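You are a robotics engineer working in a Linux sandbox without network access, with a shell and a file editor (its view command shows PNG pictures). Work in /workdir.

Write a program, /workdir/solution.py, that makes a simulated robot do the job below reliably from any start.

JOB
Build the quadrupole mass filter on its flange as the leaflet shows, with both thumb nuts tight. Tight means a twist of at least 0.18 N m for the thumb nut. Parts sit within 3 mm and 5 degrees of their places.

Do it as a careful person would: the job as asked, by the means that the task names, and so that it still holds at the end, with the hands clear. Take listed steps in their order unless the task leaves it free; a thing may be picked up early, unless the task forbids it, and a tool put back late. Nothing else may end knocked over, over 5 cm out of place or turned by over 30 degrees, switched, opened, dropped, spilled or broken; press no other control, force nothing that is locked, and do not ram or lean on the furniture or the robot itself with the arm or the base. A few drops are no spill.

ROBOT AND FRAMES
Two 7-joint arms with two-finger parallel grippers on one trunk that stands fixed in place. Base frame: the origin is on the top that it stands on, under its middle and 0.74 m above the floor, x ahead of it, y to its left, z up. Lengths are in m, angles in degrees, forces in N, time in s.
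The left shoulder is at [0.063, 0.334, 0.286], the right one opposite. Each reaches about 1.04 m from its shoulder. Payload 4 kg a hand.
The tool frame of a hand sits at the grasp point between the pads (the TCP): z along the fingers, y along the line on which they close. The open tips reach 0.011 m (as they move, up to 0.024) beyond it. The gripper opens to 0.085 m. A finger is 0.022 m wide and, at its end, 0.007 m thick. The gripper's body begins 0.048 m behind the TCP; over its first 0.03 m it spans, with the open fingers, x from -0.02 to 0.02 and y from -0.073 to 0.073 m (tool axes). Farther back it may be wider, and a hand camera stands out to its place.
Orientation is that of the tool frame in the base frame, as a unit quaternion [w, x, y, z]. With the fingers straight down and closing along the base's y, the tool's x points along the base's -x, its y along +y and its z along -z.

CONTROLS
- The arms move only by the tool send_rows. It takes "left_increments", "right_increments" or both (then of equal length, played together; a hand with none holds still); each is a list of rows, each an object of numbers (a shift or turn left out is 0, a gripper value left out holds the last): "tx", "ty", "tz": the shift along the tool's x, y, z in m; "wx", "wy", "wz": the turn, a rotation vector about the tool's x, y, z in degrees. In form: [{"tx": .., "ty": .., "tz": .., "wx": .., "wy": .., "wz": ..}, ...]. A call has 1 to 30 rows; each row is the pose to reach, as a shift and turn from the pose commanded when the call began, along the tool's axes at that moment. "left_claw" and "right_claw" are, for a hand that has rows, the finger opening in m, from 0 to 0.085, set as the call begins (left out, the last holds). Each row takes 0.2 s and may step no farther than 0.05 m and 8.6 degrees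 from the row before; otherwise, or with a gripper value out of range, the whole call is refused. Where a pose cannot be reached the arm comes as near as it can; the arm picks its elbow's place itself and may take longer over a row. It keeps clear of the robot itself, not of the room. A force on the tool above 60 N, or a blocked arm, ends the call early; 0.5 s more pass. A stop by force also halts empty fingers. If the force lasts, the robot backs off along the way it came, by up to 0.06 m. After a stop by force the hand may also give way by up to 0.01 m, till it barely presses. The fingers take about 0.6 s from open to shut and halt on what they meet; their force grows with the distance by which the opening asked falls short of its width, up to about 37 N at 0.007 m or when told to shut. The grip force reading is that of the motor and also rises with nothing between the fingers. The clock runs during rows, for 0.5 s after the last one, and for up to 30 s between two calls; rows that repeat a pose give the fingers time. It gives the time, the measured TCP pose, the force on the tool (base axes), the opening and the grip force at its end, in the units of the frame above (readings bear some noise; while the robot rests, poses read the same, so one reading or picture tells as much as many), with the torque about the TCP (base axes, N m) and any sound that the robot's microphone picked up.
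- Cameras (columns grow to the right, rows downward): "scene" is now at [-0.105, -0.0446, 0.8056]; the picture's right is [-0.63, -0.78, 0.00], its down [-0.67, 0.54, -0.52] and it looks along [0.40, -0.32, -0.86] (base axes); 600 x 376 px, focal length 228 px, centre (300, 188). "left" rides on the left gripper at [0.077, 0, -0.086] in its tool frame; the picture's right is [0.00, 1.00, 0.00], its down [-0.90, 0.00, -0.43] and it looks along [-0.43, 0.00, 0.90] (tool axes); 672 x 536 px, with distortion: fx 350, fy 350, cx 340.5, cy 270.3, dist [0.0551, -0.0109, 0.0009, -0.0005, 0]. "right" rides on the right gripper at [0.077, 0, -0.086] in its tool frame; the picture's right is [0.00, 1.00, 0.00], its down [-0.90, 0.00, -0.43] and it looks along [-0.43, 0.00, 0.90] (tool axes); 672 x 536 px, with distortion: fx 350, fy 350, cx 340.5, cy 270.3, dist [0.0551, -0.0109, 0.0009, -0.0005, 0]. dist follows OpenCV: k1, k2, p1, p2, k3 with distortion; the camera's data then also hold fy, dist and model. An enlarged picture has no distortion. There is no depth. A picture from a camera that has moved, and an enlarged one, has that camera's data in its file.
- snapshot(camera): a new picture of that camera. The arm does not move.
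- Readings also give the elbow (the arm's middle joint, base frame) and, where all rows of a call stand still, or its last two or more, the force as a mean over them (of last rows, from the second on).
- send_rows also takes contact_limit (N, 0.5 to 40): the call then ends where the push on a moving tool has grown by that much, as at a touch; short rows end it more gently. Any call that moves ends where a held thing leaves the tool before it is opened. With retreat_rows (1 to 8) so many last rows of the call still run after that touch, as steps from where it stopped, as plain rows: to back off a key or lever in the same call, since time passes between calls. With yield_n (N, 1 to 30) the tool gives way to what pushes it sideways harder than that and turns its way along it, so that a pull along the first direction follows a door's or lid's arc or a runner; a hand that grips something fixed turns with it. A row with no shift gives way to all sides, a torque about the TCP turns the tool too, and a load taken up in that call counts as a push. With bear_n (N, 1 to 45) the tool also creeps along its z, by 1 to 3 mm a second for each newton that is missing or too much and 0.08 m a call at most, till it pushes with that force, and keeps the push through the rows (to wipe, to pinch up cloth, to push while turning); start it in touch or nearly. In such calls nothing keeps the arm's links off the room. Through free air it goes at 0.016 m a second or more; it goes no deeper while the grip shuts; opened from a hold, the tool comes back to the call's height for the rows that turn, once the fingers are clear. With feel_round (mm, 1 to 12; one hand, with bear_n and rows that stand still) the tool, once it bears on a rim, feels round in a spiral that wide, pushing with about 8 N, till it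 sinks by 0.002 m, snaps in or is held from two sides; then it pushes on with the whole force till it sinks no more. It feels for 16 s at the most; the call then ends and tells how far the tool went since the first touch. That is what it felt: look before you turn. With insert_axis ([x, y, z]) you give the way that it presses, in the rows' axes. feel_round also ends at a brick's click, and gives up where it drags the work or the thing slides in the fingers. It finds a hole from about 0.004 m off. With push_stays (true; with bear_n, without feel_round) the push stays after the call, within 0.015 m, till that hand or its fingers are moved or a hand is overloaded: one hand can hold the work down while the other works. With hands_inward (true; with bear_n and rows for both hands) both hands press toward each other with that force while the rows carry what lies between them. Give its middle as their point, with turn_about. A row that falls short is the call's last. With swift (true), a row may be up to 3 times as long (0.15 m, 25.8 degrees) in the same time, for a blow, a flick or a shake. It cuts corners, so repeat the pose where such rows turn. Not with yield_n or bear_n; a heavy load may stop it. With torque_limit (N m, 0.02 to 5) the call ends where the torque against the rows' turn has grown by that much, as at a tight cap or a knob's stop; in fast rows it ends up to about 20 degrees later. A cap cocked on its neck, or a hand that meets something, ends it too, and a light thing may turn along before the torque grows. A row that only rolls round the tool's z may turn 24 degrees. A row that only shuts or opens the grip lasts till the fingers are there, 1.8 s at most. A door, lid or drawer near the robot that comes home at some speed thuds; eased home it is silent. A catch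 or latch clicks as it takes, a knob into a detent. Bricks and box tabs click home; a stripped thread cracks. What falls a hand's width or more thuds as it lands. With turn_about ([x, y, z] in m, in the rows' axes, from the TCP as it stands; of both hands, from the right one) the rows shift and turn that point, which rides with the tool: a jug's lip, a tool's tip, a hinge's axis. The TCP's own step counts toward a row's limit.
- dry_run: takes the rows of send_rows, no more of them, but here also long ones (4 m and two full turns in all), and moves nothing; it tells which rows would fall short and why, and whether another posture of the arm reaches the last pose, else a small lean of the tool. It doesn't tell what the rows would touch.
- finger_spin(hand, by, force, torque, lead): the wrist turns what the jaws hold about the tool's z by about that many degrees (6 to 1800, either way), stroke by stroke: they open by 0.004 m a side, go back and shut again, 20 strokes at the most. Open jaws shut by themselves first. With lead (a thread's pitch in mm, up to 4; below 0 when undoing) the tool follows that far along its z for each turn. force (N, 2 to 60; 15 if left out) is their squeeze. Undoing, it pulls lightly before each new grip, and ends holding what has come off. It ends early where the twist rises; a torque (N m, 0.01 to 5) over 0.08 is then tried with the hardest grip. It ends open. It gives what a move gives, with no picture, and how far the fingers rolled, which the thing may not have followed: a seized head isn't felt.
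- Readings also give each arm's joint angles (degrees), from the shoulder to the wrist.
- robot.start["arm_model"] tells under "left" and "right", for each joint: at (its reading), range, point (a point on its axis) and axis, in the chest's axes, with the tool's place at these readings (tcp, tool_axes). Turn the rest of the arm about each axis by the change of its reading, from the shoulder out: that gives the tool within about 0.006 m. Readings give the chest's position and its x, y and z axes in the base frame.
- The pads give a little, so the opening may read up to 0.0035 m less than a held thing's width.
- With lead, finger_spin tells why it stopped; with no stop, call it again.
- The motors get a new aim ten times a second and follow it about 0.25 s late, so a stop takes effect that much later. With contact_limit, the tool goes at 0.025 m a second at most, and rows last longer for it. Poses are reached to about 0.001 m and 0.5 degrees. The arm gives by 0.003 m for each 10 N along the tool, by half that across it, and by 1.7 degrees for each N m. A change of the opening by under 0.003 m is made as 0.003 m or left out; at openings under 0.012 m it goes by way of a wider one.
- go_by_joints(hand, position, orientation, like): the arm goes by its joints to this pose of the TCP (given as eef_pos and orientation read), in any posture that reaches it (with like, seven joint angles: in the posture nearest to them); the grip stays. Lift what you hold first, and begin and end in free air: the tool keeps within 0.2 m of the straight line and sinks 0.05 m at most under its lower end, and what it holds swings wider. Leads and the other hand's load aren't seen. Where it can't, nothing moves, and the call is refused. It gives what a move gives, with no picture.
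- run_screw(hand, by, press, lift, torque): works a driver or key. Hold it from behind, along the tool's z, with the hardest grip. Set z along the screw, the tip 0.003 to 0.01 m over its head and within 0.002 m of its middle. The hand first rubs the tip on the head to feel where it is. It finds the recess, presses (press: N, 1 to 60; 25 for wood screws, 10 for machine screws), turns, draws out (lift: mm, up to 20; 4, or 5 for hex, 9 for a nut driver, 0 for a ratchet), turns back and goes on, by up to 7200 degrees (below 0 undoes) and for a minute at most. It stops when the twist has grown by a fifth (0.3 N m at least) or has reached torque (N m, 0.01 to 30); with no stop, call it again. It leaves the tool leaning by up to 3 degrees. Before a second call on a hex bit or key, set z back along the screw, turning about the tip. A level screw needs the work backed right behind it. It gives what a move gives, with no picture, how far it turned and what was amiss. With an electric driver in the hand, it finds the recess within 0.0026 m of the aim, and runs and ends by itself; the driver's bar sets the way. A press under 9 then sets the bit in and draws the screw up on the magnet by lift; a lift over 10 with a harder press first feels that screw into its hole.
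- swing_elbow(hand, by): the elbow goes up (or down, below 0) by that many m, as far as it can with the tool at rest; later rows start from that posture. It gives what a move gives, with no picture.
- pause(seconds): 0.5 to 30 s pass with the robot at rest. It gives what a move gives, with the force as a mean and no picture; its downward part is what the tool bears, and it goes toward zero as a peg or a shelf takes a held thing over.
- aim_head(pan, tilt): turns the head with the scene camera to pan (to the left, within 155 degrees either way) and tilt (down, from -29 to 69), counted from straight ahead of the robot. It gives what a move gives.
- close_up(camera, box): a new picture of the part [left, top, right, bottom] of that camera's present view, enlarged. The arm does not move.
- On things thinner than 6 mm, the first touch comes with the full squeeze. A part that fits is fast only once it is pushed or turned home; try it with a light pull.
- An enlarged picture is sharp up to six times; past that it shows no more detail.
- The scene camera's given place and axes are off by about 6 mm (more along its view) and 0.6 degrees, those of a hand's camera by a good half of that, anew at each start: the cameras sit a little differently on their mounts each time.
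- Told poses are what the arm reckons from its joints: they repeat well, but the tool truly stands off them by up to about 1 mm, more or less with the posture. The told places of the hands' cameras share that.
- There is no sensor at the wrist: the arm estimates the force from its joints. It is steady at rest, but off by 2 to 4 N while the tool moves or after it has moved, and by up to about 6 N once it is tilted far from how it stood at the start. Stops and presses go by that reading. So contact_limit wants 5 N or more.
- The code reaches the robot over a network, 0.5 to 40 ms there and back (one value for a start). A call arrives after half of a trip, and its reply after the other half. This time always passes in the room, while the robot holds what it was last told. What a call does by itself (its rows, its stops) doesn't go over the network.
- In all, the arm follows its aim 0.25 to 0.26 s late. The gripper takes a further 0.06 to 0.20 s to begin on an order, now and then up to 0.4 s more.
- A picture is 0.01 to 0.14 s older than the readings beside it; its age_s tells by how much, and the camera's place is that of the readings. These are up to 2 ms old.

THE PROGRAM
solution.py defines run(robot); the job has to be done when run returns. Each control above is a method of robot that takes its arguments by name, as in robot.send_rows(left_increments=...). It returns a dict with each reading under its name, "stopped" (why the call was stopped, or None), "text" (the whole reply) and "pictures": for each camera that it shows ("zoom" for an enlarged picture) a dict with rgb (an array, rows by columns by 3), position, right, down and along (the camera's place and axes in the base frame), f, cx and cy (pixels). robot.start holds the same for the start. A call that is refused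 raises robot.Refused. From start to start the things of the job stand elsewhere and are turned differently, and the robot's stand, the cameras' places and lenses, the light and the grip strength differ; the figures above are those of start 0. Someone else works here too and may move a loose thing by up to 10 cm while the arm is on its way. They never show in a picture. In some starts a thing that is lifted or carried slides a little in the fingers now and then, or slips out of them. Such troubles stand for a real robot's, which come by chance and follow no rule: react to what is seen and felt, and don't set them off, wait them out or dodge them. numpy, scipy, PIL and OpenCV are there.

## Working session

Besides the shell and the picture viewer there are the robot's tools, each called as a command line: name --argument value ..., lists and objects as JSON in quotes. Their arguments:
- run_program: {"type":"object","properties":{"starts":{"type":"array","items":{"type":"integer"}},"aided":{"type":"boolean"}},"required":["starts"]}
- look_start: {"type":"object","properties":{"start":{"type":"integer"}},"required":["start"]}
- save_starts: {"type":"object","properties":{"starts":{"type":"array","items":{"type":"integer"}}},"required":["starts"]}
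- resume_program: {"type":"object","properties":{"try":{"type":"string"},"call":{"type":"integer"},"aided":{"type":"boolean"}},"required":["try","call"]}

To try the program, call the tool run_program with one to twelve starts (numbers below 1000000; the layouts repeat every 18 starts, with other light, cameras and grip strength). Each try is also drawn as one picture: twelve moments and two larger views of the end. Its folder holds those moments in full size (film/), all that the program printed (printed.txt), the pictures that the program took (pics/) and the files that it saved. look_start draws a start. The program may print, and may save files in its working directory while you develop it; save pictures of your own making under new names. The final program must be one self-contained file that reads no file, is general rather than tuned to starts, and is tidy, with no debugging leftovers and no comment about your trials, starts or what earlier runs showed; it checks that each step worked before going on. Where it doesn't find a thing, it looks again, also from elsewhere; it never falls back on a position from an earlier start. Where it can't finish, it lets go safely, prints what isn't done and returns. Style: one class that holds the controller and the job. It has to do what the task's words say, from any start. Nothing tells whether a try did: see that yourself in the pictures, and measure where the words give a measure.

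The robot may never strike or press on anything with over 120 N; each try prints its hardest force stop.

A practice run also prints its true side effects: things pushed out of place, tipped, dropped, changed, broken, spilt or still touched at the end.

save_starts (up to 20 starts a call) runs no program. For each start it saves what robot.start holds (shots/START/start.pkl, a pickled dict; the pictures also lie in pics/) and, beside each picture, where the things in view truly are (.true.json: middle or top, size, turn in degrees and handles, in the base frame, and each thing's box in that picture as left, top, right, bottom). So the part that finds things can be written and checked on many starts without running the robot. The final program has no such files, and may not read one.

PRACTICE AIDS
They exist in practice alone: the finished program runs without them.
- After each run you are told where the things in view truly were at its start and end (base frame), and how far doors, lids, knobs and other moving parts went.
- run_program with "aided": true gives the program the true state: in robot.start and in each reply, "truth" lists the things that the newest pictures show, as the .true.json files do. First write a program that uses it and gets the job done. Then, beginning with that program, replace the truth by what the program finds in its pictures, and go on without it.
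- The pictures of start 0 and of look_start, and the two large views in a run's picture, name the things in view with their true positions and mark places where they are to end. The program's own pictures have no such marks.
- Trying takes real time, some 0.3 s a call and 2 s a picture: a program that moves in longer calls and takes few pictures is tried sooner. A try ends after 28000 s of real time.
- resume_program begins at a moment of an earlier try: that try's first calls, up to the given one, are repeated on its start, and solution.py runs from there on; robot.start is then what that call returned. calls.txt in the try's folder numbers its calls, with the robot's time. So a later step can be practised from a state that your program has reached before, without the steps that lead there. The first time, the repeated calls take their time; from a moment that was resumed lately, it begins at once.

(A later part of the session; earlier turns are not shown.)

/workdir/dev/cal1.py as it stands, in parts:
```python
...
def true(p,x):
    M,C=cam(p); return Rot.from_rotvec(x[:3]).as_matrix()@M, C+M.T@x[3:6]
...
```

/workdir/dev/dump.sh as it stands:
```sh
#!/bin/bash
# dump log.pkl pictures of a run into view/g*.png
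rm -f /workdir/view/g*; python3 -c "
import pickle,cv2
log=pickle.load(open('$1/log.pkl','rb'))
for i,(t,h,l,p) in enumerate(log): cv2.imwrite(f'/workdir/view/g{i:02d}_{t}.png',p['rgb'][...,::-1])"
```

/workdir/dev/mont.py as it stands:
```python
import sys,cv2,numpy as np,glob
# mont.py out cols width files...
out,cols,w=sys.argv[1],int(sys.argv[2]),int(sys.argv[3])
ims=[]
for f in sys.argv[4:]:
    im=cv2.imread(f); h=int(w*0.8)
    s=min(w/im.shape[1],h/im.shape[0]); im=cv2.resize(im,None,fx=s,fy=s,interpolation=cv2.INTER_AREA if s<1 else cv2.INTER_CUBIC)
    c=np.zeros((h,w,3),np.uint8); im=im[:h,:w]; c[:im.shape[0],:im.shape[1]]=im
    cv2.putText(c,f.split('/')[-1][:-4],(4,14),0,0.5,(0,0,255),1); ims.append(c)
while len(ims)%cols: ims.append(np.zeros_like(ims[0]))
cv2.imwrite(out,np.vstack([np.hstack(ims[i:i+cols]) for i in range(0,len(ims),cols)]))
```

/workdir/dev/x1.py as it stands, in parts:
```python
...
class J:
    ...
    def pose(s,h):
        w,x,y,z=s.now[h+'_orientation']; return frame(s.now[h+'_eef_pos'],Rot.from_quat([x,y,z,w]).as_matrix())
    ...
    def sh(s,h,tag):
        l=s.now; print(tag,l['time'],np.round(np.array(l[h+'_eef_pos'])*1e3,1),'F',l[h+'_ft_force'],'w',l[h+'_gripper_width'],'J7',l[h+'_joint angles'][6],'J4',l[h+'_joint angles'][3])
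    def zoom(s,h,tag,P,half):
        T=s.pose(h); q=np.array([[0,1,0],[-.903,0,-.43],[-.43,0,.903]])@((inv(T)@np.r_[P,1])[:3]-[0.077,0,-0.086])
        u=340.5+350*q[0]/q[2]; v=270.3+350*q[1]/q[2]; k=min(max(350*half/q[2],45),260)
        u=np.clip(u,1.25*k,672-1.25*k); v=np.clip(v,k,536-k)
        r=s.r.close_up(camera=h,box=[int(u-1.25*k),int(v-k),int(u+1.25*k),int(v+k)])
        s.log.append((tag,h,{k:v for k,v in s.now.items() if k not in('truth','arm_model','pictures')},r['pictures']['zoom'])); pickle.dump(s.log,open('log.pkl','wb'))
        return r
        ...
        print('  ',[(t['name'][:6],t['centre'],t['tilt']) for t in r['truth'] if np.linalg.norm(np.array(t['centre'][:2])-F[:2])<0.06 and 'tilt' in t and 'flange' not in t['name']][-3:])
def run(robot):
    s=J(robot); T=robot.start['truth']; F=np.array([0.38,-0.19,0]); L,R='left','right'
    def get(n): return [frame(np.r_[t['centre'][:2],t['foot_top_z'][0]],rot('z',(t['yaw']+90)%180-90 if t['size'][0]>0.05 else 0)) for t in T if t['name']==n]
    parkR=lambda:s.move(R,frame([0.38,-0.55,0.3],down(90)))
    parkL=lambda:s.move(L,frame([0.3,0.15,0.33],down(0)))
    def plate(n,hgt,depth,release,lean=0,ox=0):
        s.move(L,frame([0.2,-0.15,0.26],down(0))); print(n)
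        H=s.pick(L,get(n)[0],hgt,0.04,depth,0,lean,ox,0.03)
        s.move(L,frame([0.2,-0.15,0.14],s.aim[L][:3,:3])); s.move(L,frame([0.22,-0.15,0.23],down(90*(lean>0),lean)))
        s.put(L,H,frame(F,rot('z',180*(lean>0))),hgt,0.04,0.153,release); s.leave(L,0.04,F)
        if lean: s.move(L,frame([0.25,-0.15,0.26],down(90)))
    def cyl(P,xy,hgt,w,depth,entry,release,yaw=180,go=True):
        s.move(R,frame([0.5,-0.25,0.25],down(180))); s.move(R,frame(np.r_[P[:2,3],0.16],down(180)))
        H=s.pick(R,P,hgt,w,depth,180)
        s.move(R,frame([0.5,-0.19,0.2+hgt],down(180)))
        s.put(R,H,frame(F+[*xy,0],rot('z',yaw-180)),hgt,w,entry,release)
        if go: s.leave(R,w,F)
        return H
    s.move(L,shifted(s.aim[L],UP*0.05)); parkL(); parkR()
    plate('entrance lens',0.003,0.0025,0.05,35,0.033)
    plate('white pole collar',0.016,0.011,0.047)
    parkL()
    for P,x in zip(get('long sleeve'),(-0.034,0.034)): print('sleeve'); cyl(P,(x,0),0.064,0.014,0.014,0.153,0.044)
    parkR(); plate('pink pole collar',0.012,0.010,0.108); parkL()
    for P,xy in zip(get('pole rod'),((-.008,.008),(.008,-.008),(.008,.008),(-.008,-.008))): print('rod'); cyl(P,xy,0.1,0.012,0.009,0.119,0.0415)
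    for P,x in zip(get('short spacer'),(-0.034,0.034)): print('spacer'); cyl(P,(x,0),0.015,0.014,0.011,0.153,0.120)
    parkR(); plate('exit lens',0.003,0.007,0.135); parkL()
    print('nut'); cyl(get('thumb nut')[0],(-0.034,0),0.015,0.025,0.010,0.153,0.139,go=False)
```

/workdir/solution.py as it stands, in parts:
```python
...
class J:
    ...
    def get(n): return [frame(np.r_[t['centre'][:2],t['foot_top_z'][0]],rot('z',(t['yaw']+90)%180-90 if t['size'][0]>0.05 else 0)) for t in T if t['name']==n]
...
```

run_program --starts '[16]' --aided true

```text
start 16: the program ran to its end; ended at 375 s after 256 calls; force stops 0; side effects: wq nut0 is still touched; picture: runs/012_start16/film.png
truly, at the start (base frame, m): entrance lens middle [0.045, -0.209, 0.018], turned 4.0 degrees; white pole collar middle [0.165, -0.2, 0.024], turned 4.0 degrees; pink pole collar middle [0.159, -0.125, 0.022], turned 4.0 degrees; exit lens middle [0.039, -0.134, 0.02], turned 4.0 degrees; pole rod middle [0.584, -0.137, 0.058], turned 1.0 degrees; pole rod middle [0.628, -0.137, 0.058], turned 1.0 degrees; pole rod middle [0.672, -0.136, 0.058], turned 1.0 degrees; pole rod middle [0.716, -0.135, 0.058], turned 1.0 degrees; long sleeve middle [0.585, -0.193, 0.04], turned 1.0 degrees; short spacer middle [0.655, -0.251, 0.016], turned 149.0 degrees; long sleeve middle [0.717, -0.191, 0.04], turned 1.0 degrees; short spacer middle [0.691, -0.221, 0.016], turned -64.0 degrees; thumb nut middle [0.629, -0.193, 0.016], turned 13.0 degrees; thumb nut middle [0.606, -0.248, 0.016], turned -35.0 degrees; quadrupole leaflet middle [0.665, 0.054, 0.133], turned -15.0 degrees; pole board middle [0.651, -0.192, 0.019], turned 1.0 degrees
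truly, at the end (base frame, m): white pole collar middle [0.38, -0.19, 0.035], turned 0.0 degrees; pink pole collar middle [0.38, -0.19, 0.113], turned 0.0 degrees; exit lens middle [0.381, -0.19, 0.139], turned 0.0 degrees; pole rod middle [0.372, -0.182, 0.081], turned 1.0 degrees; pole rod middle [0.515, -0.246, 0.006], turned -59.0 degrees; pole rod middle [0.388, -0.182, 0.081], turned 2.0 degrees; pole rod middle [0.372, -0.198, 0.081], turned 2.0 degrees; long sleeve middle [0.346, -0.19, 0.075], turned 1.0 degrees; short spacer middle [0.346, -0.19, 0.127], turned 146.0 degrees; long sleeve middle [0.414, -0.19, 0.075], turned 1.0 degrees; short spacer middle [0.414, -0.19, 0.127], turned -69.0 degrees; thumb nut middle [0.346, -0.19, 0.15], turned 12.0 degrees; thumb nut middle [0.606, -0.248, 0.016], turned -35.0 degrees; quadrupole flange middle [0.38, -0.19, 0.077], turned 0.0 degrees; blue lab t-shirt middle [0.267, 0.042, 0.044], its own corners (two of the hem, then the upper outer ends) [[0.276, -0.052, 0.004], [0.248, 0.052, 0.002], [0.396, -0.039, 0.012], [0.208, -0.027, 0.001]], the middle of its top edge [0.3, 0.152, 0.004], 12% lying open; lens board middle [0.102, -0.167, 0.008], turned 4.0 degrees
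long s', [0.346, -0.19, 0.075], 0), ('long s', [0.414, -0.19, 0.075], 0)]
spacer
grip 278.5 [ 654.9 -251.4   36.5] F [1.1, 1.3, -1.8] w 0.0137 J7 -4.5 J4 71.1
 lift 280.0 [ 654.6 -251.3   76.4] F [-0.3, 0.2, -3.0] w 0.0137 J7 -4.7 J4 69.8
 hover 284.1 [ 346.2 -190.5  189.7] F [0.0, -0.2, -0.8] w 0.0137 J7 -25.0 J4 119.3
 entry z=0.1476 286.8 [ 346.2 -190.3  175.9] F [1.1, -0.3, 0.2] w 0.0137 J7 -25.0 J4 120.6
 step z=0.1318 292.8 [ 346.3 -190.2  160.1] F [-1.8, 1.0, -0.1] w 0.0137 J7 -24.8 J4 122.2
 slide z=0.1202 293.9 [ 345.8 -189.8  148.5] F [0.9, -0.4, 0.7] w 0.0137 J7 -24.8 J4 123.3
   [('long s', [0.346, -0.19, 0.075], 0), ('short ', [0.346, -0.19, 0.127], 0), ('long s', [0.414, -0.19, 0.075], 0)]
spacer
grip 303.8 [ 690.8 -220.9   36.6] F [1.7, -0.5, 0.3] w 0.0137 J7 -5.4 J4 58.8
 lift 305.5 [ 691.4 -220.7   77.2] F [0.1, 0.1, -2.6] w 0.0137 J7 -5.7 J4 57.1
 hover 309.2 [ 414.3 -191.1  189.3] F [-0.1, 0.8, 1.5] w 0.0137 J7 -18.5 J4 109.0
 entry z=0.1480 311.9 [ 414.5 -189.9  176.3] F [2.0, -1.1, -0.5] w 0.0137 J7 -18.4 J4 110.2
 step z=0.1309 318.0 [ 413.7 -190.1  159.2] F [1.9, 1.0, -0.7] w 0.0137 J7 -18.3 J4 111.9
 slide z=0.1198 319.1 [ 413.9 -190.   148.1] F [2.6, 0.3, 0.7] w 0.0137 J7 -18.1 J4 112.7
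   [('short ', [0.346, -0.19, 0.127], 0), ('long s', [0.414, -0.19, 0.075], 0), ('short ', [0.414, -0.19, 0.127], 0)]
exit lens
grip 334.1 [  38.6 -134.4   34.4] F [0.1, -0.8, -0.2] w 0.04 J7 60.8 J4 101.6
 lift 335.4 [  38.8 -133.7   63.8] F [0.4, -0.2, -1.6] w 0.04 J7 62.1 J4 100.6
 hover 341.7 [ 381.1 -190.   179.3] F [0.3, 0.5, -1.1] w 0.04 J7 108.7 J4 57.4
 entry z=0.1482 344.4 [ 379.2 -190.1  166.6] F [2.0, -0.2, -1.4] w 0.04 J7 108.6 J4 59.0
 step z=0.1354 347.6 [ 380.3 -190.   153.8] F [0.0, 0.6, -1.6] w 0.04 J7 107.9 J4 60.1
 slide z=0.1351 348.4 [ 380.3 -190.   153.5] F [0.6, 0.4, -1.2] w 0.04 J7 107.9 J4 60.1
   [('short ', [0.346, -0.19, 0.127], 0), ('long s', [0.414, -0.19, 0.075], 0), ('short ', [0.414, -0.19, 0.127], 0)]
nut
grip 363.8 [ 628.7 -192.5   37.4] F [0.7, -0.5, 1.6] w 0.0252 J7 -6.9 J4 75.0
 lift 365.3 [ 629.3 -192.6   77.2] F [2.0, 0.1, -2.3] w 0.0252 J7 -7.4 J4 73.5
 hover 369.8 [ 346.4 -189.8  189.5] F [0.7, -0.2, 1.1] w 0.0252 J7 -23.8 J4 119.2
 entry z=0.1479 373.3 [ 346.  -190.3  176.8] F [-0.1, -1.9, 1.6] w 0.0252 J7 -23.4 J4 120.5
  STOP stopped in row 3 (right hand): the force on the tool changed by as much as was asked; the 
 slide z=0.1433 374.7 [ 345.7 -190.1  172.2] F [1.5, 0.4, 2.1] w 0.0252 J7 -23.3 J4 121.1
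```

```bash
cd /workdir; head -62 runs/012_start16/printed.txt | cut -c1-170; dev/dump.sh runs/012_start16; python3 dev/mont.py view/a.png 4 400 view/g0[0-9]* view/g1[0-1]*
```

```text
entrance lens
grip 14.0 [  91.2 -206.7   34.5] F [1.0, 0.8, -0.6] w 0.04 J7 104.3 J4 80.1
 lift 16.1 [  90.8 -207.5   64.6] F [2.4, 0.9, -1.8] w 0.04 J7 103.0 J4 79.6
 hover 25.0 [ 334.2 -190.5  179.5] F [-1.1, -0.2, -1.8] w 0.04 J7 -70.4 J4 85.4
 entry z=0.1477 27.6 [ 334.  -190.2  166.4] F [-0.6, -1.1, -0.9] w 0.04 J7 -71.2 J4 86.6
 step z=0.1314 33.6 [ 333.8 -189.4  150.3] F [-1.1, -1.2, 0.0] w 0.04 J7 -73.6 J4 87.6
 slide z=0.0493 38.4 [ 334.7 -190.    68.2] F [-0.9, 0.2, -0.2] w 0.04 J7 -80.4 J4 90.0
   [('entran', [0.379, -0.19, 0.026], 0)]
white pole collar
grip 52.3 [ 164.3 -199.6   43.4] F [0.8, 0.6, 0.6] w 0.04 J7 87.9 J4 85.7
 lift 53.6 [ 164.7 -199.7   73.7] F [-0.7, 0.0, -2.2] w 0.04 J7 88.3 J4 84.7
 hover 58.2 [ 380.1 -189.4  188.4] F [0.1, 0.5, -1.9] w 0.04 J7 116.0 J4 57.4
 entry z=0.1468 60.9 [ 380.1 -189.4  174.2] F [-0.3, -0.5, -2.4] w 0.04 J7 115.8 J4 58.8
 step z=0.1307 66.9 [ 380.1 -190.5  158.1] F [-0.7, 0.2, -2.1] w 0.04 J7 115.4 J4 59.9
 slide z=0.0480 72.4 [ 379.7 -189.7   75.4] F [0.7, -1.3, -2.4] w 0.04 J7 114.0 J4 65.8
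   [('entran', [0.379, -0.19, 0.026], 0), ('white ', [0.38, -0.19, 0.035], 0)]
sleeve
grip 89.1 [ 585.  -192.9   82.4] F [-0.3, -0.1, 1.7] w 0.0131 J7 -14.6 J4 83.8
 lift 90.8 [ 584.4 -193.7  122.2] F [-0.1, 0.2, -2.1] w 0.0131 J7 -14.6 J4 81.8
 hover 94.7 [ 345.9 -190.4  235.3] F [0.3, -0.9, -1.2] w 0.0131 J7 -26.2 J4 113.9
 entry z=0.1481 97.3 [ 346.3 -189.4  222.4] F [0.6, -0.7, 1.1] w 0.0131 J7 -26.4 J4 115.3
 step z=0.1318 103.4 [ 346.  -190.2  206.1] F [-0.3, 0.1, -0.5] w 0.0131 J7 -27.4 J4 117.3
 slide z=0.0439 108.3 [ 345.7 -190.1  118.2] F [0.2, -1.1, 0.3] w 0.0131 J7 -28.6 J4 125.6
   [('entran', [0.379, -0.19, 0.026], 0), ('white ', [0.38, -0.19, 0.035], 0), ('long s', [0.346, -0.19, 0.075], 0)]
sleeve
grip 119.9 [ 716.8 -191.4   82.1] F [0.2, -0.7, 0.3] w 0.0131 J7 -11.2 J4 45.6
 lift 122.2 [ 717.  -191.8  121.8] F [0.0, -1.0, -2.3] w 0.0131 J7 -11.2 J4 42.4
 hover 125.8 [ 413.8 -189.7  235. ] F [-0.2, -1.3, -0.3] w 0.0131 J7 -21.9 J4 103.8
 entry z=0.1478 128.5 [ 414.  -190.6  222.1] F [0.7, 0.1, 1.8] w 0.0131 J7 -21.4 J4 105.3
 step z=0.1314 134.5 [ 414.3 -190.4  205.7] F [-0.1, 0.5, -0.1] w 0.0131 J7 -21.9 J4 107.0
 slide z=0.0438 139.5 [ 413.6 -190.   118.1] F [0.6, -0.4, -0.1] w 0.0131 J7 -22.3 J4 114.6
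   [('white ', [0.38, -0.19, 0.035], 0), ('long s', [0.346, -0.19, 0.075], 0), ('long s', [0.414, -0.19, 0.075], 0)]
pink pole collar
grip 154.3 [ 158.8 -125.7   40.2] F [0.6, 0.2, -0.9] w 0.04 J7 82.7 J4 101.4
 lift 155.6 [ 158.8 -125.2   69.9] F [-0.2, -1.0, -2.6] w 0.04 J7 83.5 J4 100.4
 hover 159.9 [ 379.9 -189.9  184.4] F [0.4, -0.6, -2.1] w 0.04 J7 112.9 J4 57.0
 entry z=0.1486 162.6 [ 379.7 -190.6  173. ] F [0.1, -0.5, -1.7] w 0.04 J7 112.2 J4 58.2
 step z=0.1307 168.6 [ 379.8 -190.   155.1] F [-1.3, 0.3, -2.0] w 0.04 J7 112.2 J4 60.5
 slide z=0.1085 170.3 [ 380.  -189.6  132.9] F [-0.1, 0.0, -2.1] w 0.04 J7 112.5 J4 62.3
   [('pink p', [0.381, -0.19, 0.113], 0), ('long s', [0.346, -0.19, 0.075], 0), ('long s', [0.414, -0.19, 0.075], 0)]
rod
grip 186.0 [ 584.2 -137.   123. ] F [0.9, 0.2, 0.2] w 0.0121 J7 -18.7 J4 77.9
 lift 187.5 [ 584.2 -137.   163.5] F [0.7, 0.9, -3.2] w 0.0121 J7 -18.8 J4 74.7
 hover 191.6 [ 372.3 -181.9  241.9] F [1.7, -1.3, -0.7] w 0.0121 J7 -25.4 J4 108.9
 entry z=0.1144 195.0 [ 372.1 -181.7  229.7] F [1.1, -1.1, -1.2] w 0.0121 J7 -25.4 J4 110.3
 slide z=0.0411 199.3 [ 372.  -181.7  156.4] F [1.0, -0.2, -0.7] w 0.0121 J7 -25.5 J4 117.7
   [('pole r', [0.372, -0.182, 0.081], 0), ('long s', [0.346, -0.19, 0.075], 0), ('long s', [0.414, -0.19, 0.075], 0)]
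rod
grip 210.7 [ 628.7 -137.7  123.9] F [1.4, 0.0, 1.3] w 0.0121 J7 -17.2 J4 66.5
 lift 212.2 [ 628.1 -137.1  164. ] F [0.8, -1.1, -3.0] w 0.0121 J7 -17.4 J4 63.3
  STOP stopped in row 5 (right hand): the held thing left the tool; the commanded pose is now the
 hover 215.8 [ 387.7 -198.3  241.5] F [1.3, -1.1, 2.3] w 0.0 J7 -21.6 J4 107.7
 entry z=0.1139 218.5 [ 387.9 -198.4  229.2] F [0.5, -0.5, 1.3] w 0.0 J7 -21.2 J4 109.2
 slide z=0.0412 222.8 [ 388.  -198.3  156.5] F [0.6, 0.0, 0.4] w 0.0 J7 -21.6 J4 116.5
   [('pole r', [0.372, -0.182, 0.081], 0), ('long s', [0.346, -0.19, 0.075], 0), ('long s', [0.414, -0.19, 0.075], 0)]
rod
grip 232.5 [ 672.1 -136.2  123.1] F [0.8, 0.0, -0.7] w 0.0121 J7 -15.9 J4 53.8
 lift 234.0 [ 671.7 -136.   163.6] F [0.8, -1.2, -2.9] w 0.0121 J7 -16.0 J4 50.1
 hover 237.9 [ 388.1 -181.8  242.1] F [0.8, -1.2, -1.6] w 0.0121 J7 -24.0 J4 106.5
 entry z=0.1141 240.6 [ 388.2 -182.1  229.4] F [1.2, -0.9, -0.3] w 0.0121 J7 -24.0 J4 108.0
 slide z=0.0415 244.9 [ 388.  -182.   156.8] F [0.9, 0.5, 0.6] w 0.0121 J7 -24.7 J4 115.6
   [('pole r', [0.388, -0.182, 0.081], 0), ('long s', [0.346, -0.19, 0.075], 0), ('long s', [0.414, -0.19, 0.075], 0)]
```

View /workdir/view/a.png

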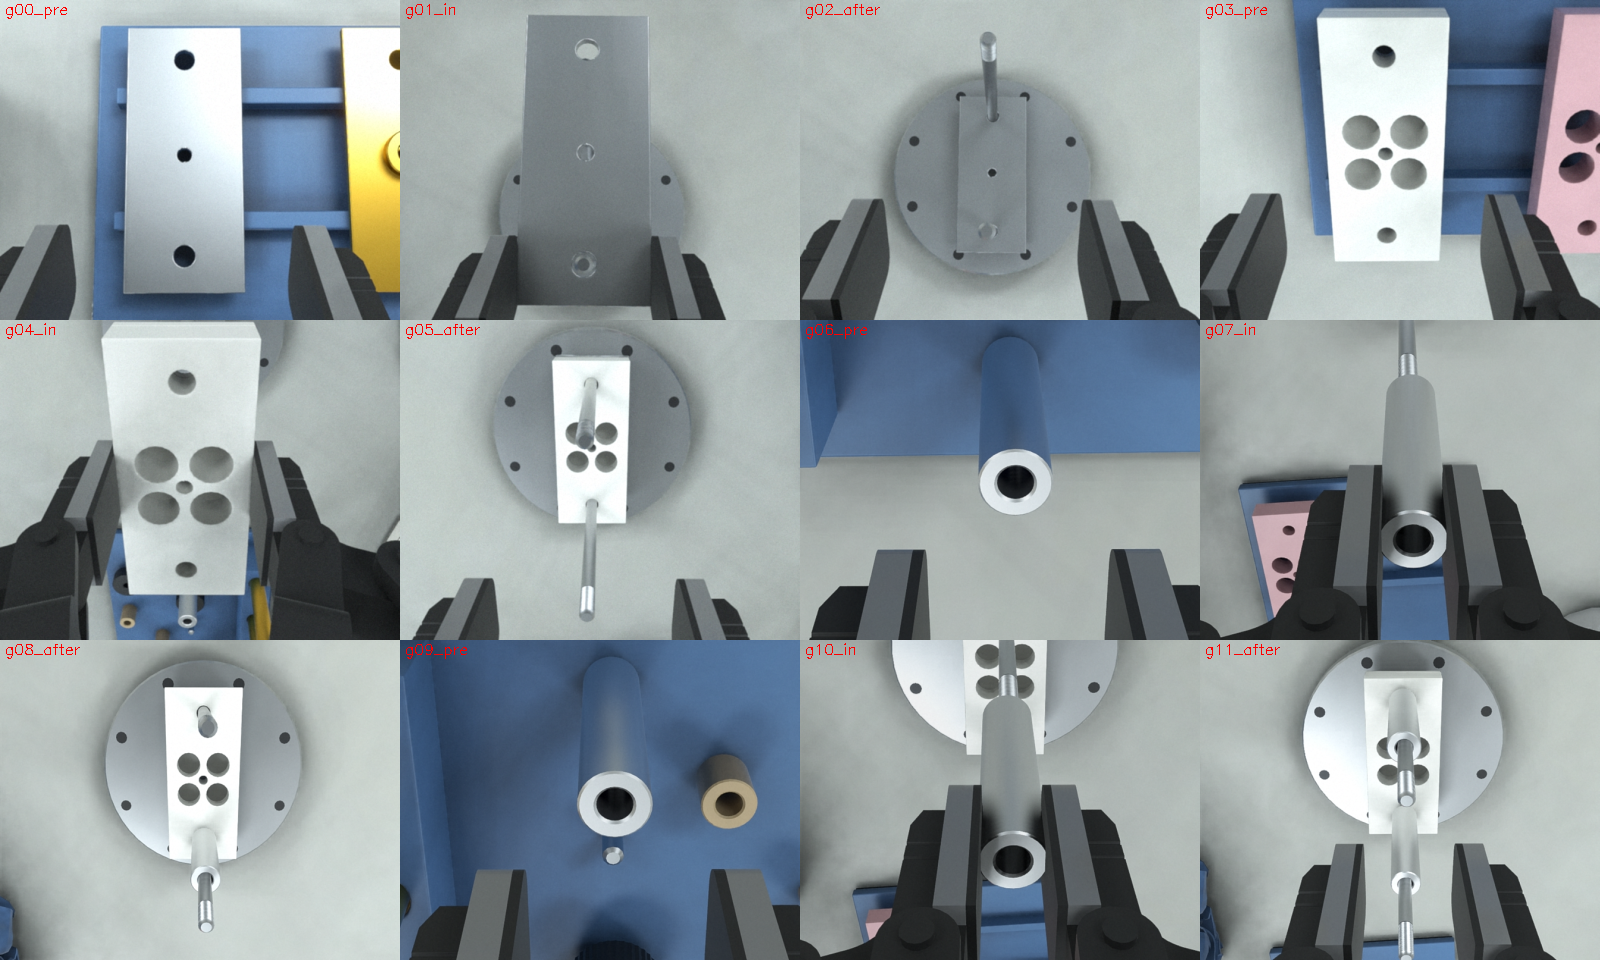

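```bash
cd /workdir
python3 - <<'E'
s=open('dev/x1.py').read(); s=s[:s.index('def run(')]; open('dev/x0.py','w').write(s)
E
cat > dev/t.py <<'E'
def run(robot):
    s=J(robot); R='right'
    def show(tag):
        s.sh(R,tag); print('   ',{k:v for k,v in s.now.items() if not k.startswith(('left','right_','chest','head','truth','pict','text','time','arm_'))},s.now['right_wrist_torque'])
    for k in range(4):
        s.now=robot.finger_spin(hand=R,by=1080,force=15,torque=0.3,lead=1.0); s.aim[R]=s.pose(R); show('spin')
        if k==0: print([l for l in s.now['text'].split('\n') if not l.startswith(('left','right_','chest','head','truth'))][:6])
        r=s.zoom(R,'nut',np.array([0.346,-0.19,0.15]),0.03)
        print([(t['centre'],t['yaw']) for t in r['truth'] if 'nut' in t['name']])
    r=robot.dry_run(left_increments=[dict(tx=0.3,ty=-0.3),dict(tx=0.25,ty=-0.39,tz=0.3)]); print({k:v for k,v in r.items() if k not in('truth',)})
    r=robot.dry_run(left_increments=[dict(tx=0.03)]); print({k:v for k,v in r.items() if k not in('truth',)})
E
cat dev/x0.py dev/t.py > solution.py
```

```text
(no output)
```

resume_program --try "012_start16" --call 256 --aided true

```text
start 16: the program ran to its end; ended at 537 s after 10 calls; force stops 0; side effects: none; picture: runs/013_start16/film.png
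truly, at the start (base frame, m): entrance lens middle [0.045, -0.209, 0.018], turned 4.0 degrees; white pole collar middle [0.165, -0.2, 0.024], turned 4.0 degrees; pink pole collar middle [0.159, -0.125, 0.022], turned 4.0 degrees; exit lens middle [0.039, -0.134, 0.02], turned 4.0 degrees; pole rod middle [0.584, -0.137, 0.058], turned 1.0 degrees; pole rod middle [0.628, -0.137, 0.058], turned 1.0 degrees; pole rod middle [0.672, -0.136, 0.058], turned 1.0 degrees; pole rod middle [0.716, -0.135, 0.058], turned 1.0 degrees; long sleeve middle [0.585, -0.193, 0.04], turned 1.0 degrees; short spacer middle [0.655, -0.251, 0.016], turned 149.0 degrees; long sleeve middle [0.717, -0.191, 0.04], turned 1.0 degrees; short spacer middle [0.691, -0.221, 0.016], turned -64.0 degrees; thumb nut middle [0.629, -0.193, 0.016], turned 13.0 degrees; thumb nut middle [0.606, -0.248, 0.016], turned -35.0 degrees; quadrupole leaflet middle [0.665, 0.054, 0.133], turned -15.0 degrees; pole board middle [0.651, -0.192, 0.019], turned 1.0 degrees
truly, at the end (base frame, m): entrance lens middle [0.379, -0.19, 0.026], turned 179.0 degrees; white pole collar middle [0.38, -0.19, 0.035], turned 0.0 degrees; pink pole collar middle [0.38, -0.19, 0.113], turned 0.0 degrees; exit lens middle [0.381, -0.19, 0.138], turned 0.0 degrees; pole rod middle [0.372, -0.182, 0.081], turned 1.0 degrees; pole rod middle [0.515, -0.246, 0.006], turned -59.0 degrees; pole rod middle [0.388, -0.182, 0.081], turned 2.0 degrees; pole rod middle [0.372, -0.198, 0.081], turned 1.0 degrees; long sleeve middle [0.346, -0.19, 0.075], turned 1.0 degrees; short spacer middle [0.346, -0.19, 0.127], turned 146.0 degrees; long sleeve middle [0.414, -0.19, 0.075], turned 0.0 degrees; short spacer middle [0.414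, -0.19, 0.127], turned -69.0 degrees; thumb nut middle [0.346, -0.19, 0.145], turned 42.0 degrees; thumb nut middle [0.606, -0.248, 0.016], turned -35.0 degrees; quadrupole flange middle [0.38, -0.19, 0.077], turned 0.0 degrees; blue lab t-shirt middle [0.267, 0.042, 0.044], its own corners (two of the hem, then the upper outer ends) [[0.276, -0.052, 0.004], [0.248, 0.052, 0.002], [0.396, -0.039, 0.012], [0.208, -0.027, 0.001]], the middle of its top edge [0.3, 0.152, 0.004], 12% lying open
spin 440.5 [ 345.5 -189.9  169.7] F [1.1, -0.8, -0.8] w 0.038 J7 -175.3 J4 123.5
    {'stopped': None, 'fingers rolled': 930.0, 'strokes': 6} [-0.08, 0.26, 0.0]
['time: 440.5', 'fingers rolled: 930.0', 'strokes: 6']
[([0.346, -0.19, 0.148], 162.0), ([0.606, -0.248, 0.016], -35.0)]
spin 500.3 [ 345.8 -190.   168.2] F [-0.4, -1.1, -0.2] w 0.038 J7 -175.4 J4 123.2
    {'stopped': None, 'fingers rolled': 720.0, 'strokes': 5} [0.1, -0.01, 0.09]
[([0.346, -0.19, 0.146], 160.0), ([0.606, -0.248, 0.016], -35.0)]
spin 525.4 [ 345.7 -190.3  167.8] F [0.7, 0.1, -1.5] w 0.038 J7 -87.5 J4 123.0
    {'stopped': 'the twist at the wrist rose to the torque asked for', 'fingers rolled': 95.0, 'strokes': 3} [0.0, 0.11, 0.06]
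[([0.346, -0.19, 0.145], 35.0), ([0.606, -0.248, 0.016], -35.0)]
spin 537.0 [ 345.7 -190.2  167.7] F [0.7, -0.5, -0.8] w 0.038 J7 -88.1 J4 123.0
    {'stopped': 'the twist at the wrist rose to the torque asked for', 'fingers rolled': 1.0, 'strokes': 2} [0.02, 0.08, 0.08]
[([0.346, -0.19, 0.145], 42.0), ([0.606, -0.248, 0.016], -35.0)]
{'stopped': None, 'text': 'left hand would fall short: row 1, 2 (row 1: the arm would meet the other arm; short by 0.071 m and 0.0 degrees; no clear posture reaches the last pose from here; it does with the tool turned by [-30.0, 0.0, 0.0] degrees about the base axes)', 'left hand would fall short': 'row 1, 2 (row 1: the arm would meet the other arm; short by 0.071 m and 0.0 degrees; no clear posture reaches the last pose from here; it does with the tool turned by [-30.0, 0.0, 0.0] degrees about the base axes)', 'pictures': {}}
{'stopped': None, 'text': 'every row is in reach', 'every row is in reach': '', 'pictures': {}}
```

```bash
cd /workdir; tail -12 runs/013_start16/calls.txt; cat > dev/t.py <<'E'
def run(robot):
    s=J(robot); R='right'
E
cat > dev/t.py <<'E'
def run(robot):
    s=J(robot); R='right'
    def yaw():
        r=robot.close_up(camera=R,box=[240,200,440,400]); return [(t['centre'][2],t['yaw']) for t in r['truth'] if 'nut' in t['name'] and t['centre'][2]>0.1]
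    def turn(a,**k):
        s.now=robot.send_rows(right_increments=[dict(wz=a*(i+1)/int(abs(a)//8+1)) for i in range(int(abs(a)//8+1))]+[dict(wz=a)]*2,**k)
    s.now=robot.send_rows(right_increments=[dict(tz=0.0)],right_claw=0.0); print(s.now['right_gripper_width'],yaw())
    for k in range(34):
        turn(10 if k<8 else 3); print(k,s.now['right_joint angles'][6],s.now['right_wrist_torque'][2],s.now['right_ft_force'][2],s.now['right_gripper_width'],s.now['stopped'],s.now.get('sound'),yaw() if k%2 else '')
        if abs(s.now['right_wrist_torque'][2])>0.6: break
    s.now=robot.send_rows(right_increments=[dict(tz=0.0)],right_claw=0.035); print(s.now['right_wrist_torque'],yaw())
    s.now=robot.pause(seconds=5);print(yaw())
E
cat dev/x0.py dev/t.py > solution.py
```

```text
255 373.3 s send_rows
256 374.7 s send_rows
257 440.5 s finger_spin
258 440.5 s close_up
259 500.3 s finger_spin
260 500.3 s close_up
261 525.4 s finger_spin
262 525.4 s close_up
263 537.0 s finger_spin
264 537.1 s close_up
265 537.1 s dry_run
266 537.1 s dry_run
```

resume_program --try "013_start16" --call 259 --aided true

```text
start 16: the program ran to its end; ended at 546 s after 57 calls; force stops 0; side effects: none; picture: runs/014_start16/film.png
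truly, at the start (base frame, m): entrance lens middle [0.045, -0.209, 0.018], turned 4.0 degrees; white pole collar middle [0.165, -0.2, 0.024], turned 4.0 degrees; pink pole collar middle [0.159, -0.125, 0.022], turned 4.0 degrees; exit lens middle [0.039, -0.134, 0.02], turned 4.0 degrees; pole rod middle [0.584, -0.137, 0.058], turned 1.0 degrees; pole rod middle [0.628, -0.137, 0.058], turned 1.0 degrees; pole rod middle [0.672, -0.136, 0.058], turned 1.0 degrees; pole rod middle [0.716, -0.135, 0.058], turned 1.0 degrees; long sleeve middle [0.585, -0.193, 0.04], turned 1.0 degrees; short spacer middle [0.655, -0.251, 0.016], turned 149.0 degrees; long sleeve middle [0.717, -0.191, 0.04], turned 1.0 degrees; short spacer middle [0.691, -0.221, 0.016], turned -64.0 degrees; thumb nut middle [0.629, -0.193, 0.016], turned 13.0 degrees; thumb nut middle [0.606, -0.248, 0.016], turned -35.0 degrees; quadrupole leaflet middle [0.665, 0.054, 0.133], turned -15.0 degrees; pole board middle [0.651, -0.192, 0.019], turned 1.0 degrees
truly, at the end (base frame, m): entrance lens middle [0.358, -0.175, 0.026], turned -150.0 degrees; white pole collar middle [0.358, -0.175, 0.035], turned 31.0 degrees; pink pole collar middle [0.359, -0.174, 0.113], turned 30.0 degrees; exit lens middle [0.359, -0.174, 0.139], turned 31.0 degrees; pole rod middle [0.348, -0.171, 0.081], turned 40.0 degrees; pole rod middle [0.515, -0.246, 0.006], turned -59.0 degrees; pole rod middle [0.361, -0.163, 0.081], turned 40.0 degrees; pole rod middle [0.356, -0.185, 0.081], turned 37.0 degrees; long sleeve middle [0.329, -0.192, 0.075], turned 37.0 degrees; long sleeve middle [0.387, -0.157, 0.075], turned 31.0 degrees; thumb nut middle [0.329, -0.192, 0.145], turned 93.0 degrees; thumb nut middle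 [0.606, -0.248, 0.016], turned -35.0 degrees; quadrupole flange middle [0.358, -0.175, 0.077], turned 31.0 degrees; lens board middle [0.102, -0.167, 0.008], turned 4.0 degrees; blue lab t-shirt middle [0.267, 0.042, 0.044], its own corners (two of the hem, then the upper outer ends) [[0.276, -0.052, 0.004], [0.248, 0.052, 0.002], [0.396, -0.039, 0.012], [0.208, -0.027, 0.001]], the middle of its top edge [0.3, 0.152, 0.004], 12% lying open; pole board middle [0.651, -0.192, 0.019], turned 1.0 degrees
0.0252 [(0.146, 160.0)]
0 -175.0 0.15 -0.3 0.0252 None None 
1 -175.2 0.11 -1.6 0.0252 None None [(0.146, 140.0)]
2 -175.5 0.03 1.4 0.0252 None None 
3 -175.6 0.04 2.7 0.0252 None None [(0.146, 130.0)]
4 -175.4 0.04 1.6 0.0252 None None 
5 -175.3 0.01 0.4 0.0252 None None [(0.146, 130.0)]
6 -175.7 -0.06 2.2 0.0252 None None 
7 -175.6 -0.01 2.2 0.0252 None None [(0.147, 128.0)]
8 -175.6 -0.04 4.2 0.0252 None None 
9 -175.4 -0.04 5.4 0.0252 None None [(0.147, 127.0)]
10 -175.2 0.02 7.6 0.0252 None None 
11 -175.4 0.01 8.0 0.0252 None None [(0.148, 125.0)]
12 -175.5 0.09 9.9 0.0248 None None 
13 -175.6 0.07 10.2 0.0248 None None [(0.149, 123.0)]
14 -175.7 0.08 13.1 0.0248 None None 
15 -175.4 0.08 12.2 0.0248 None None [(0.149, 122.0)]
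16 -175.4 0.17 14.7 0.0248 None None 
17 -175.5 0.15 15.6 0.0248 None None [(0.15, 119.0)]
18 -175.5 0.2 15.3 0.0248 None None 
19 -175.6 0.2 17.5 0.0248 None None [(0.15, 117.0)]
20 -175.2 0.04 18.2 0.0248 None None 
21 -175.8 0.11 18.1 0.0248 None None [(0.15, 114.0)]
22 -175.5 0.2 20.8 0.0245 None None 
23 -175.7 0.2 20.6 0.0245 None None [(0.15, 108.0)]
24 -175.9 0.13 21.3 0.0245 None None 
25 -175.4 0.16 20.9 0.0245 None None [(0.15, 105.0)]
26 -175.3 0.16 19.6 0.0245 None None 
27 -175.5 0.22 20.2 0.0245 None None [(0.15, 102.0)]
28 -175.2 0.26 21.5 0.0245 None None 
29 -175.5 0.26 21.2 0.0245 None None [(0.149, 100.0)]
30 -175.2 0.24 21.1 0.0245 None None 
31 -175.5 0.18 20.9 0.0245 None None [(0.148, 97.0)]
32 -175.4 0.39 21.3 0.0245 None None 
33 -175.1 0.32 20.6 0.0245 None None [(0.147, 95.0)]
[-0.1, 0.34, 0.0] [(0.145, 93.0)]
[(0.145, 93.0)]
```

```bash
cd /workdir
sed -i "s/    s.now=robot.send_rows(right_increments=\[dict(tz=0.0)\],right_claw=0.0)/    turn(-200); s.now=robot.send_rows(right_increments=[dict(tz=0.0)],right_claw=0.0)/; s/10 if k<8 else 3/15 if k<6 else 4/; s/range(34)/range(30)/" dev/t.py; sed -i "s/return \[(t\['centre'\]\[2\],t\['yaw'\]) for t in r\['truth'\] if 'nut' in t\['name'\] and t\['centre'\]\[2\]>0.1\]/return [(t['centre'][2],t['yaw']) for t in r['truth'] if ('nut' in t['name'] and t['centre'][2]>0.1) or 'flange' in t['name']]/" dev/t.py; cat dev/x0.py dev/t.py > solution.py
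```

```text
(no output)
```

resume_program --try "013_start16" --call 259 --aided true

```text
start 16: the program ran to its end; ended at 549 s after 52 calls; force stops 0; side effects: none; picture: runs/015_start16/film.png
truly, at the start (base frame, m): entrance lens middle [0.045, -0.209, 0.018], turned 4.0 degrees; white pole collar middle [0.165, -0.2, 0.024], turned 4.0 degrees; pink pole collar middle [0.159, -0.125, 0.022], turned 4.0 degrees; exit lens middle [0.039, -0.134, 0.02], turned 4.0 degrees; pole rod middle [0.584, -0.137, 0.058], turned 1.0 degrees; pole rod middle [0.628, -0.137, 0.058], turned 1.0 degrees; pole rod middle [0.672, -0.136, 0.058], turned 1.0 degrees; pole rod middle [0.716, -0.135, 0.058], turned 1.0 degrees; long sleeve middle [0.585, -0.193, 0.04], turned 1.0 degrees; short spacer middle [0.655, -0.251, 0.016], turned 149.0 degrees; long sleeve middle [0.717, -0.191, 0.04], turned 1.0 degrees; short spacer middle [0.691, -0.221, 0.016], turned -64.0 degrees; thumb nut middle [0.629, -0.193, 0.016], turned 13.0 degrees; thumb nut middle [0.606, -0.248, 0.016], turned -35.0 degrees; quadrupole leaflet middle [0.665, 0.054, 0.133], turned -15.0 degrees; pole board middle [0.651, -0.192, 0.019], turned 1.0 degrees
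truly, at the end (base frame, m): entrance lens middle [0.379, -0.19, 0.026], turned 179.0 degrees; white pole collar middle [0.38, -0.19, 0.035], turned -1.0 degrees; pink pole collar middle [0.38, -0.19, 0.113], turned 0.0 degrees; exit lens middle [0.381, -0.189, 0.138], turned 0.0 degrees; pole rod middle [0.372, -0.182, 0.081], turned 0.0 degrees; pole rod middle [0.515, -0.246, 0.006], turned -59.0 degrees; pole rod middle [0.388, -0.182, 0.081], turned 1.0 degrees; pole rod middle [0.372, -0.198, 0.081], turned 1.0 degrees; long sleeve middle [0.346, -0.19, 0.075], turned 0.0 degrees; short spacer middle [0.346, -0.189, 0.127], turned 145.0 degrees; long sleeve middle [0.414, -0.19, 0.075], turned 0.0 degrees; thumb nut middle [0.346, -0.19, 0.145], turned 22.0 degrees; thumb nut middle [0.606, -0.248, 0.016], turned -35.0 degrees; quadrupole flange middle [0.38, -0.19, 0.077], turned -1.0 degrees; blue lab t-shirt middle [0.267, 0.042, 0.044], its own corners (two of the hem, then the upper outer ends) [[0.276, -0.052, 0.004], [0.248, 0.052, 0.002], [0.396, -0.039, 0.012], [0.208, -0.027, 0.001]], the middle of its top edge [0.3, 0.152, 0.004], 12% lying open; lens board middle [0.102, -0.167, 0.008], turned 4.0 degrees
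0.0252 [(0.146, 160.0), (0.077, 0.0)]
0 -31.6 0.0 -0.4 0.0252 None None 
1 -43.9 0.05 -0.9 0.0252 None None [(0.146, 131.0), (0.077, 0.0)]
2 -56.9 0.12 -0.8 0.0252 None None 
3 -67.9 0.11 0.2 0.0252 None None [(0.146, 101.0), (0.077, 0.0)]
4 -80.2 0.12 -0.2 0.0248 None None 
5 -91.6 0.13 0.2 0.0248 None None [(0.145, 71.0), (0.077, 0.0)]
6 -94.6 0.03 -0.7 0.0248 None None 
7 -97.6 0.17 1.0 0.0248 None None [(0.145, 64.0), (0.077, 0.0)]
8 -100.3 0.06 -0.8 0.0245 None None 
9 -103.3 0.08 0.7 0.0245 None None [(0.145, 61.0), (0.077, 0.0)]
10 -106.1 0.03 -1.3 0.0245 None None 
11 -109.2 0.14 0.9 0.0245 None None [(0.145, 54.0), (0.077, 0.0)]
12 -112.1 0.17 -1.3 0.0239 None None 
13 -114.9 0.23 0.1 0.0239 None None [(0.145, 48.0), (0.077, 0.0)]
14 -117.2 0.31 -1.3 0.0239 None None 
15 -120.1 0.32 -0.2 0.0239 None None [(0.145, 41.0), (0.077, 0.0)]
16 -123.0 0.37 -0.5 0.0245 None None 
17 -125.9 0.47 -0.1 0.0245 None None [(0.145, 35.0), (0.077, 0.0)]
18 -129.0 0.54 -1.1 0.0245 None None 
19 -131.7 0.6 0.7 0.0245 None None [(0.145, 28.0), (0.077, 0.0)]
20 -134.5 0.45 -1.4 0.0245 None None 
21 -137.5 0.51 0.0 0.0248 None None [(0.145, 24.0), (0.077, -1.0)]
22 -140.6 0.57 -0.9 0.0252 None None 
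23 -143.9 0.42 0.9 0.0252 None None [(0.145, 23.0), (0.077, -1.0)]
24 -147.0 0.39 -0.1 0.0252 None None 
25 -150.1 0.35 -1.1 0.0252 None None [(0.145, 23.0), (0.077, -1.0)]
26 -153.5 0.26 -0.4 0.0252 None None 
27 -156.6 0.13 -0.3 0.0248 None None [(0.145, 23.0), (0.077, -1.0)]
28 -159.6 0.23 -0.6 0.0245 None None 
29 -162.5 0.37 -2.2 0.0245 None None [(0.145, 22.0), (0.077, -1.0)]
[-0.05, 0.18, 0.02] [(0.145, 22.0), (0.077, -1.0)]
[(0.145, 22.0), (0.077, -1.0)]
```

```bash
cd /workdir
ls view/g* | tr '\n' ' '; python3 dev/mont.py view/a.png 3 530 view/g15* view/g16* view/g26* view/g28* view/g34* view/g35* view/g36* view/g37* runs/013_start16/pics/*zoom*.png 2>&1 | tail -1; python3 - <<'E'
import json,glob
S={}
for f in glob.glob('/workdir/shots/*/pics/*.true.json'):
    for t in json.load(open(f))['things']: S.setdefault(t['name'],set()).add(tuple(t['size']))
print({k:v for k,v in S.items() if 'board' in k or 'flange' in k or 'shirt' in k}, list(S))
import pickle
for s in range(18):
    d=pickle.load(open(f'/workdir/shots/{s}/start.pkl','rb')); print(s,d['head pan, tilt'],d['left_eef_pos'],d['right_eef_pos'],[int(x) for x in d['left_joint angles']],[int(x) for x in d['right_joint angles']])
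E
```

```text
view/g00_pre.png view/g01_in.png view/g02_after.png view/g03_pre.png view/g04_in.png view/g05_after.png view/g06_pre.png view/g07_in.png view/g08_after.png view/g09_pre.png view/g10_in.png view/g11_after.png view/g12_pre.png view/g13_in.png view/g14_after.png view/g15_pre.png view/g16_in.png view/g17_after.png view/g18_pre.png view/g19_in.png view/g20_after.png view/g21_pre.png view/g22_in.png view/g23_after.png view/g24_pre.png view/g25_in.png view/g26_after.png view/g27_pre.png view/g28_in.png view/g29_after.png view/g30_pre.png view/g31_in.png view/g32_after.png view/g33_pre.png view/g34_in.png view/g35_after.png view/g36_pre.png view/g37_in.png Traceback (most recent call last):
  File "<stdin>", line 4, in <module>
KeyError: 'size'
```

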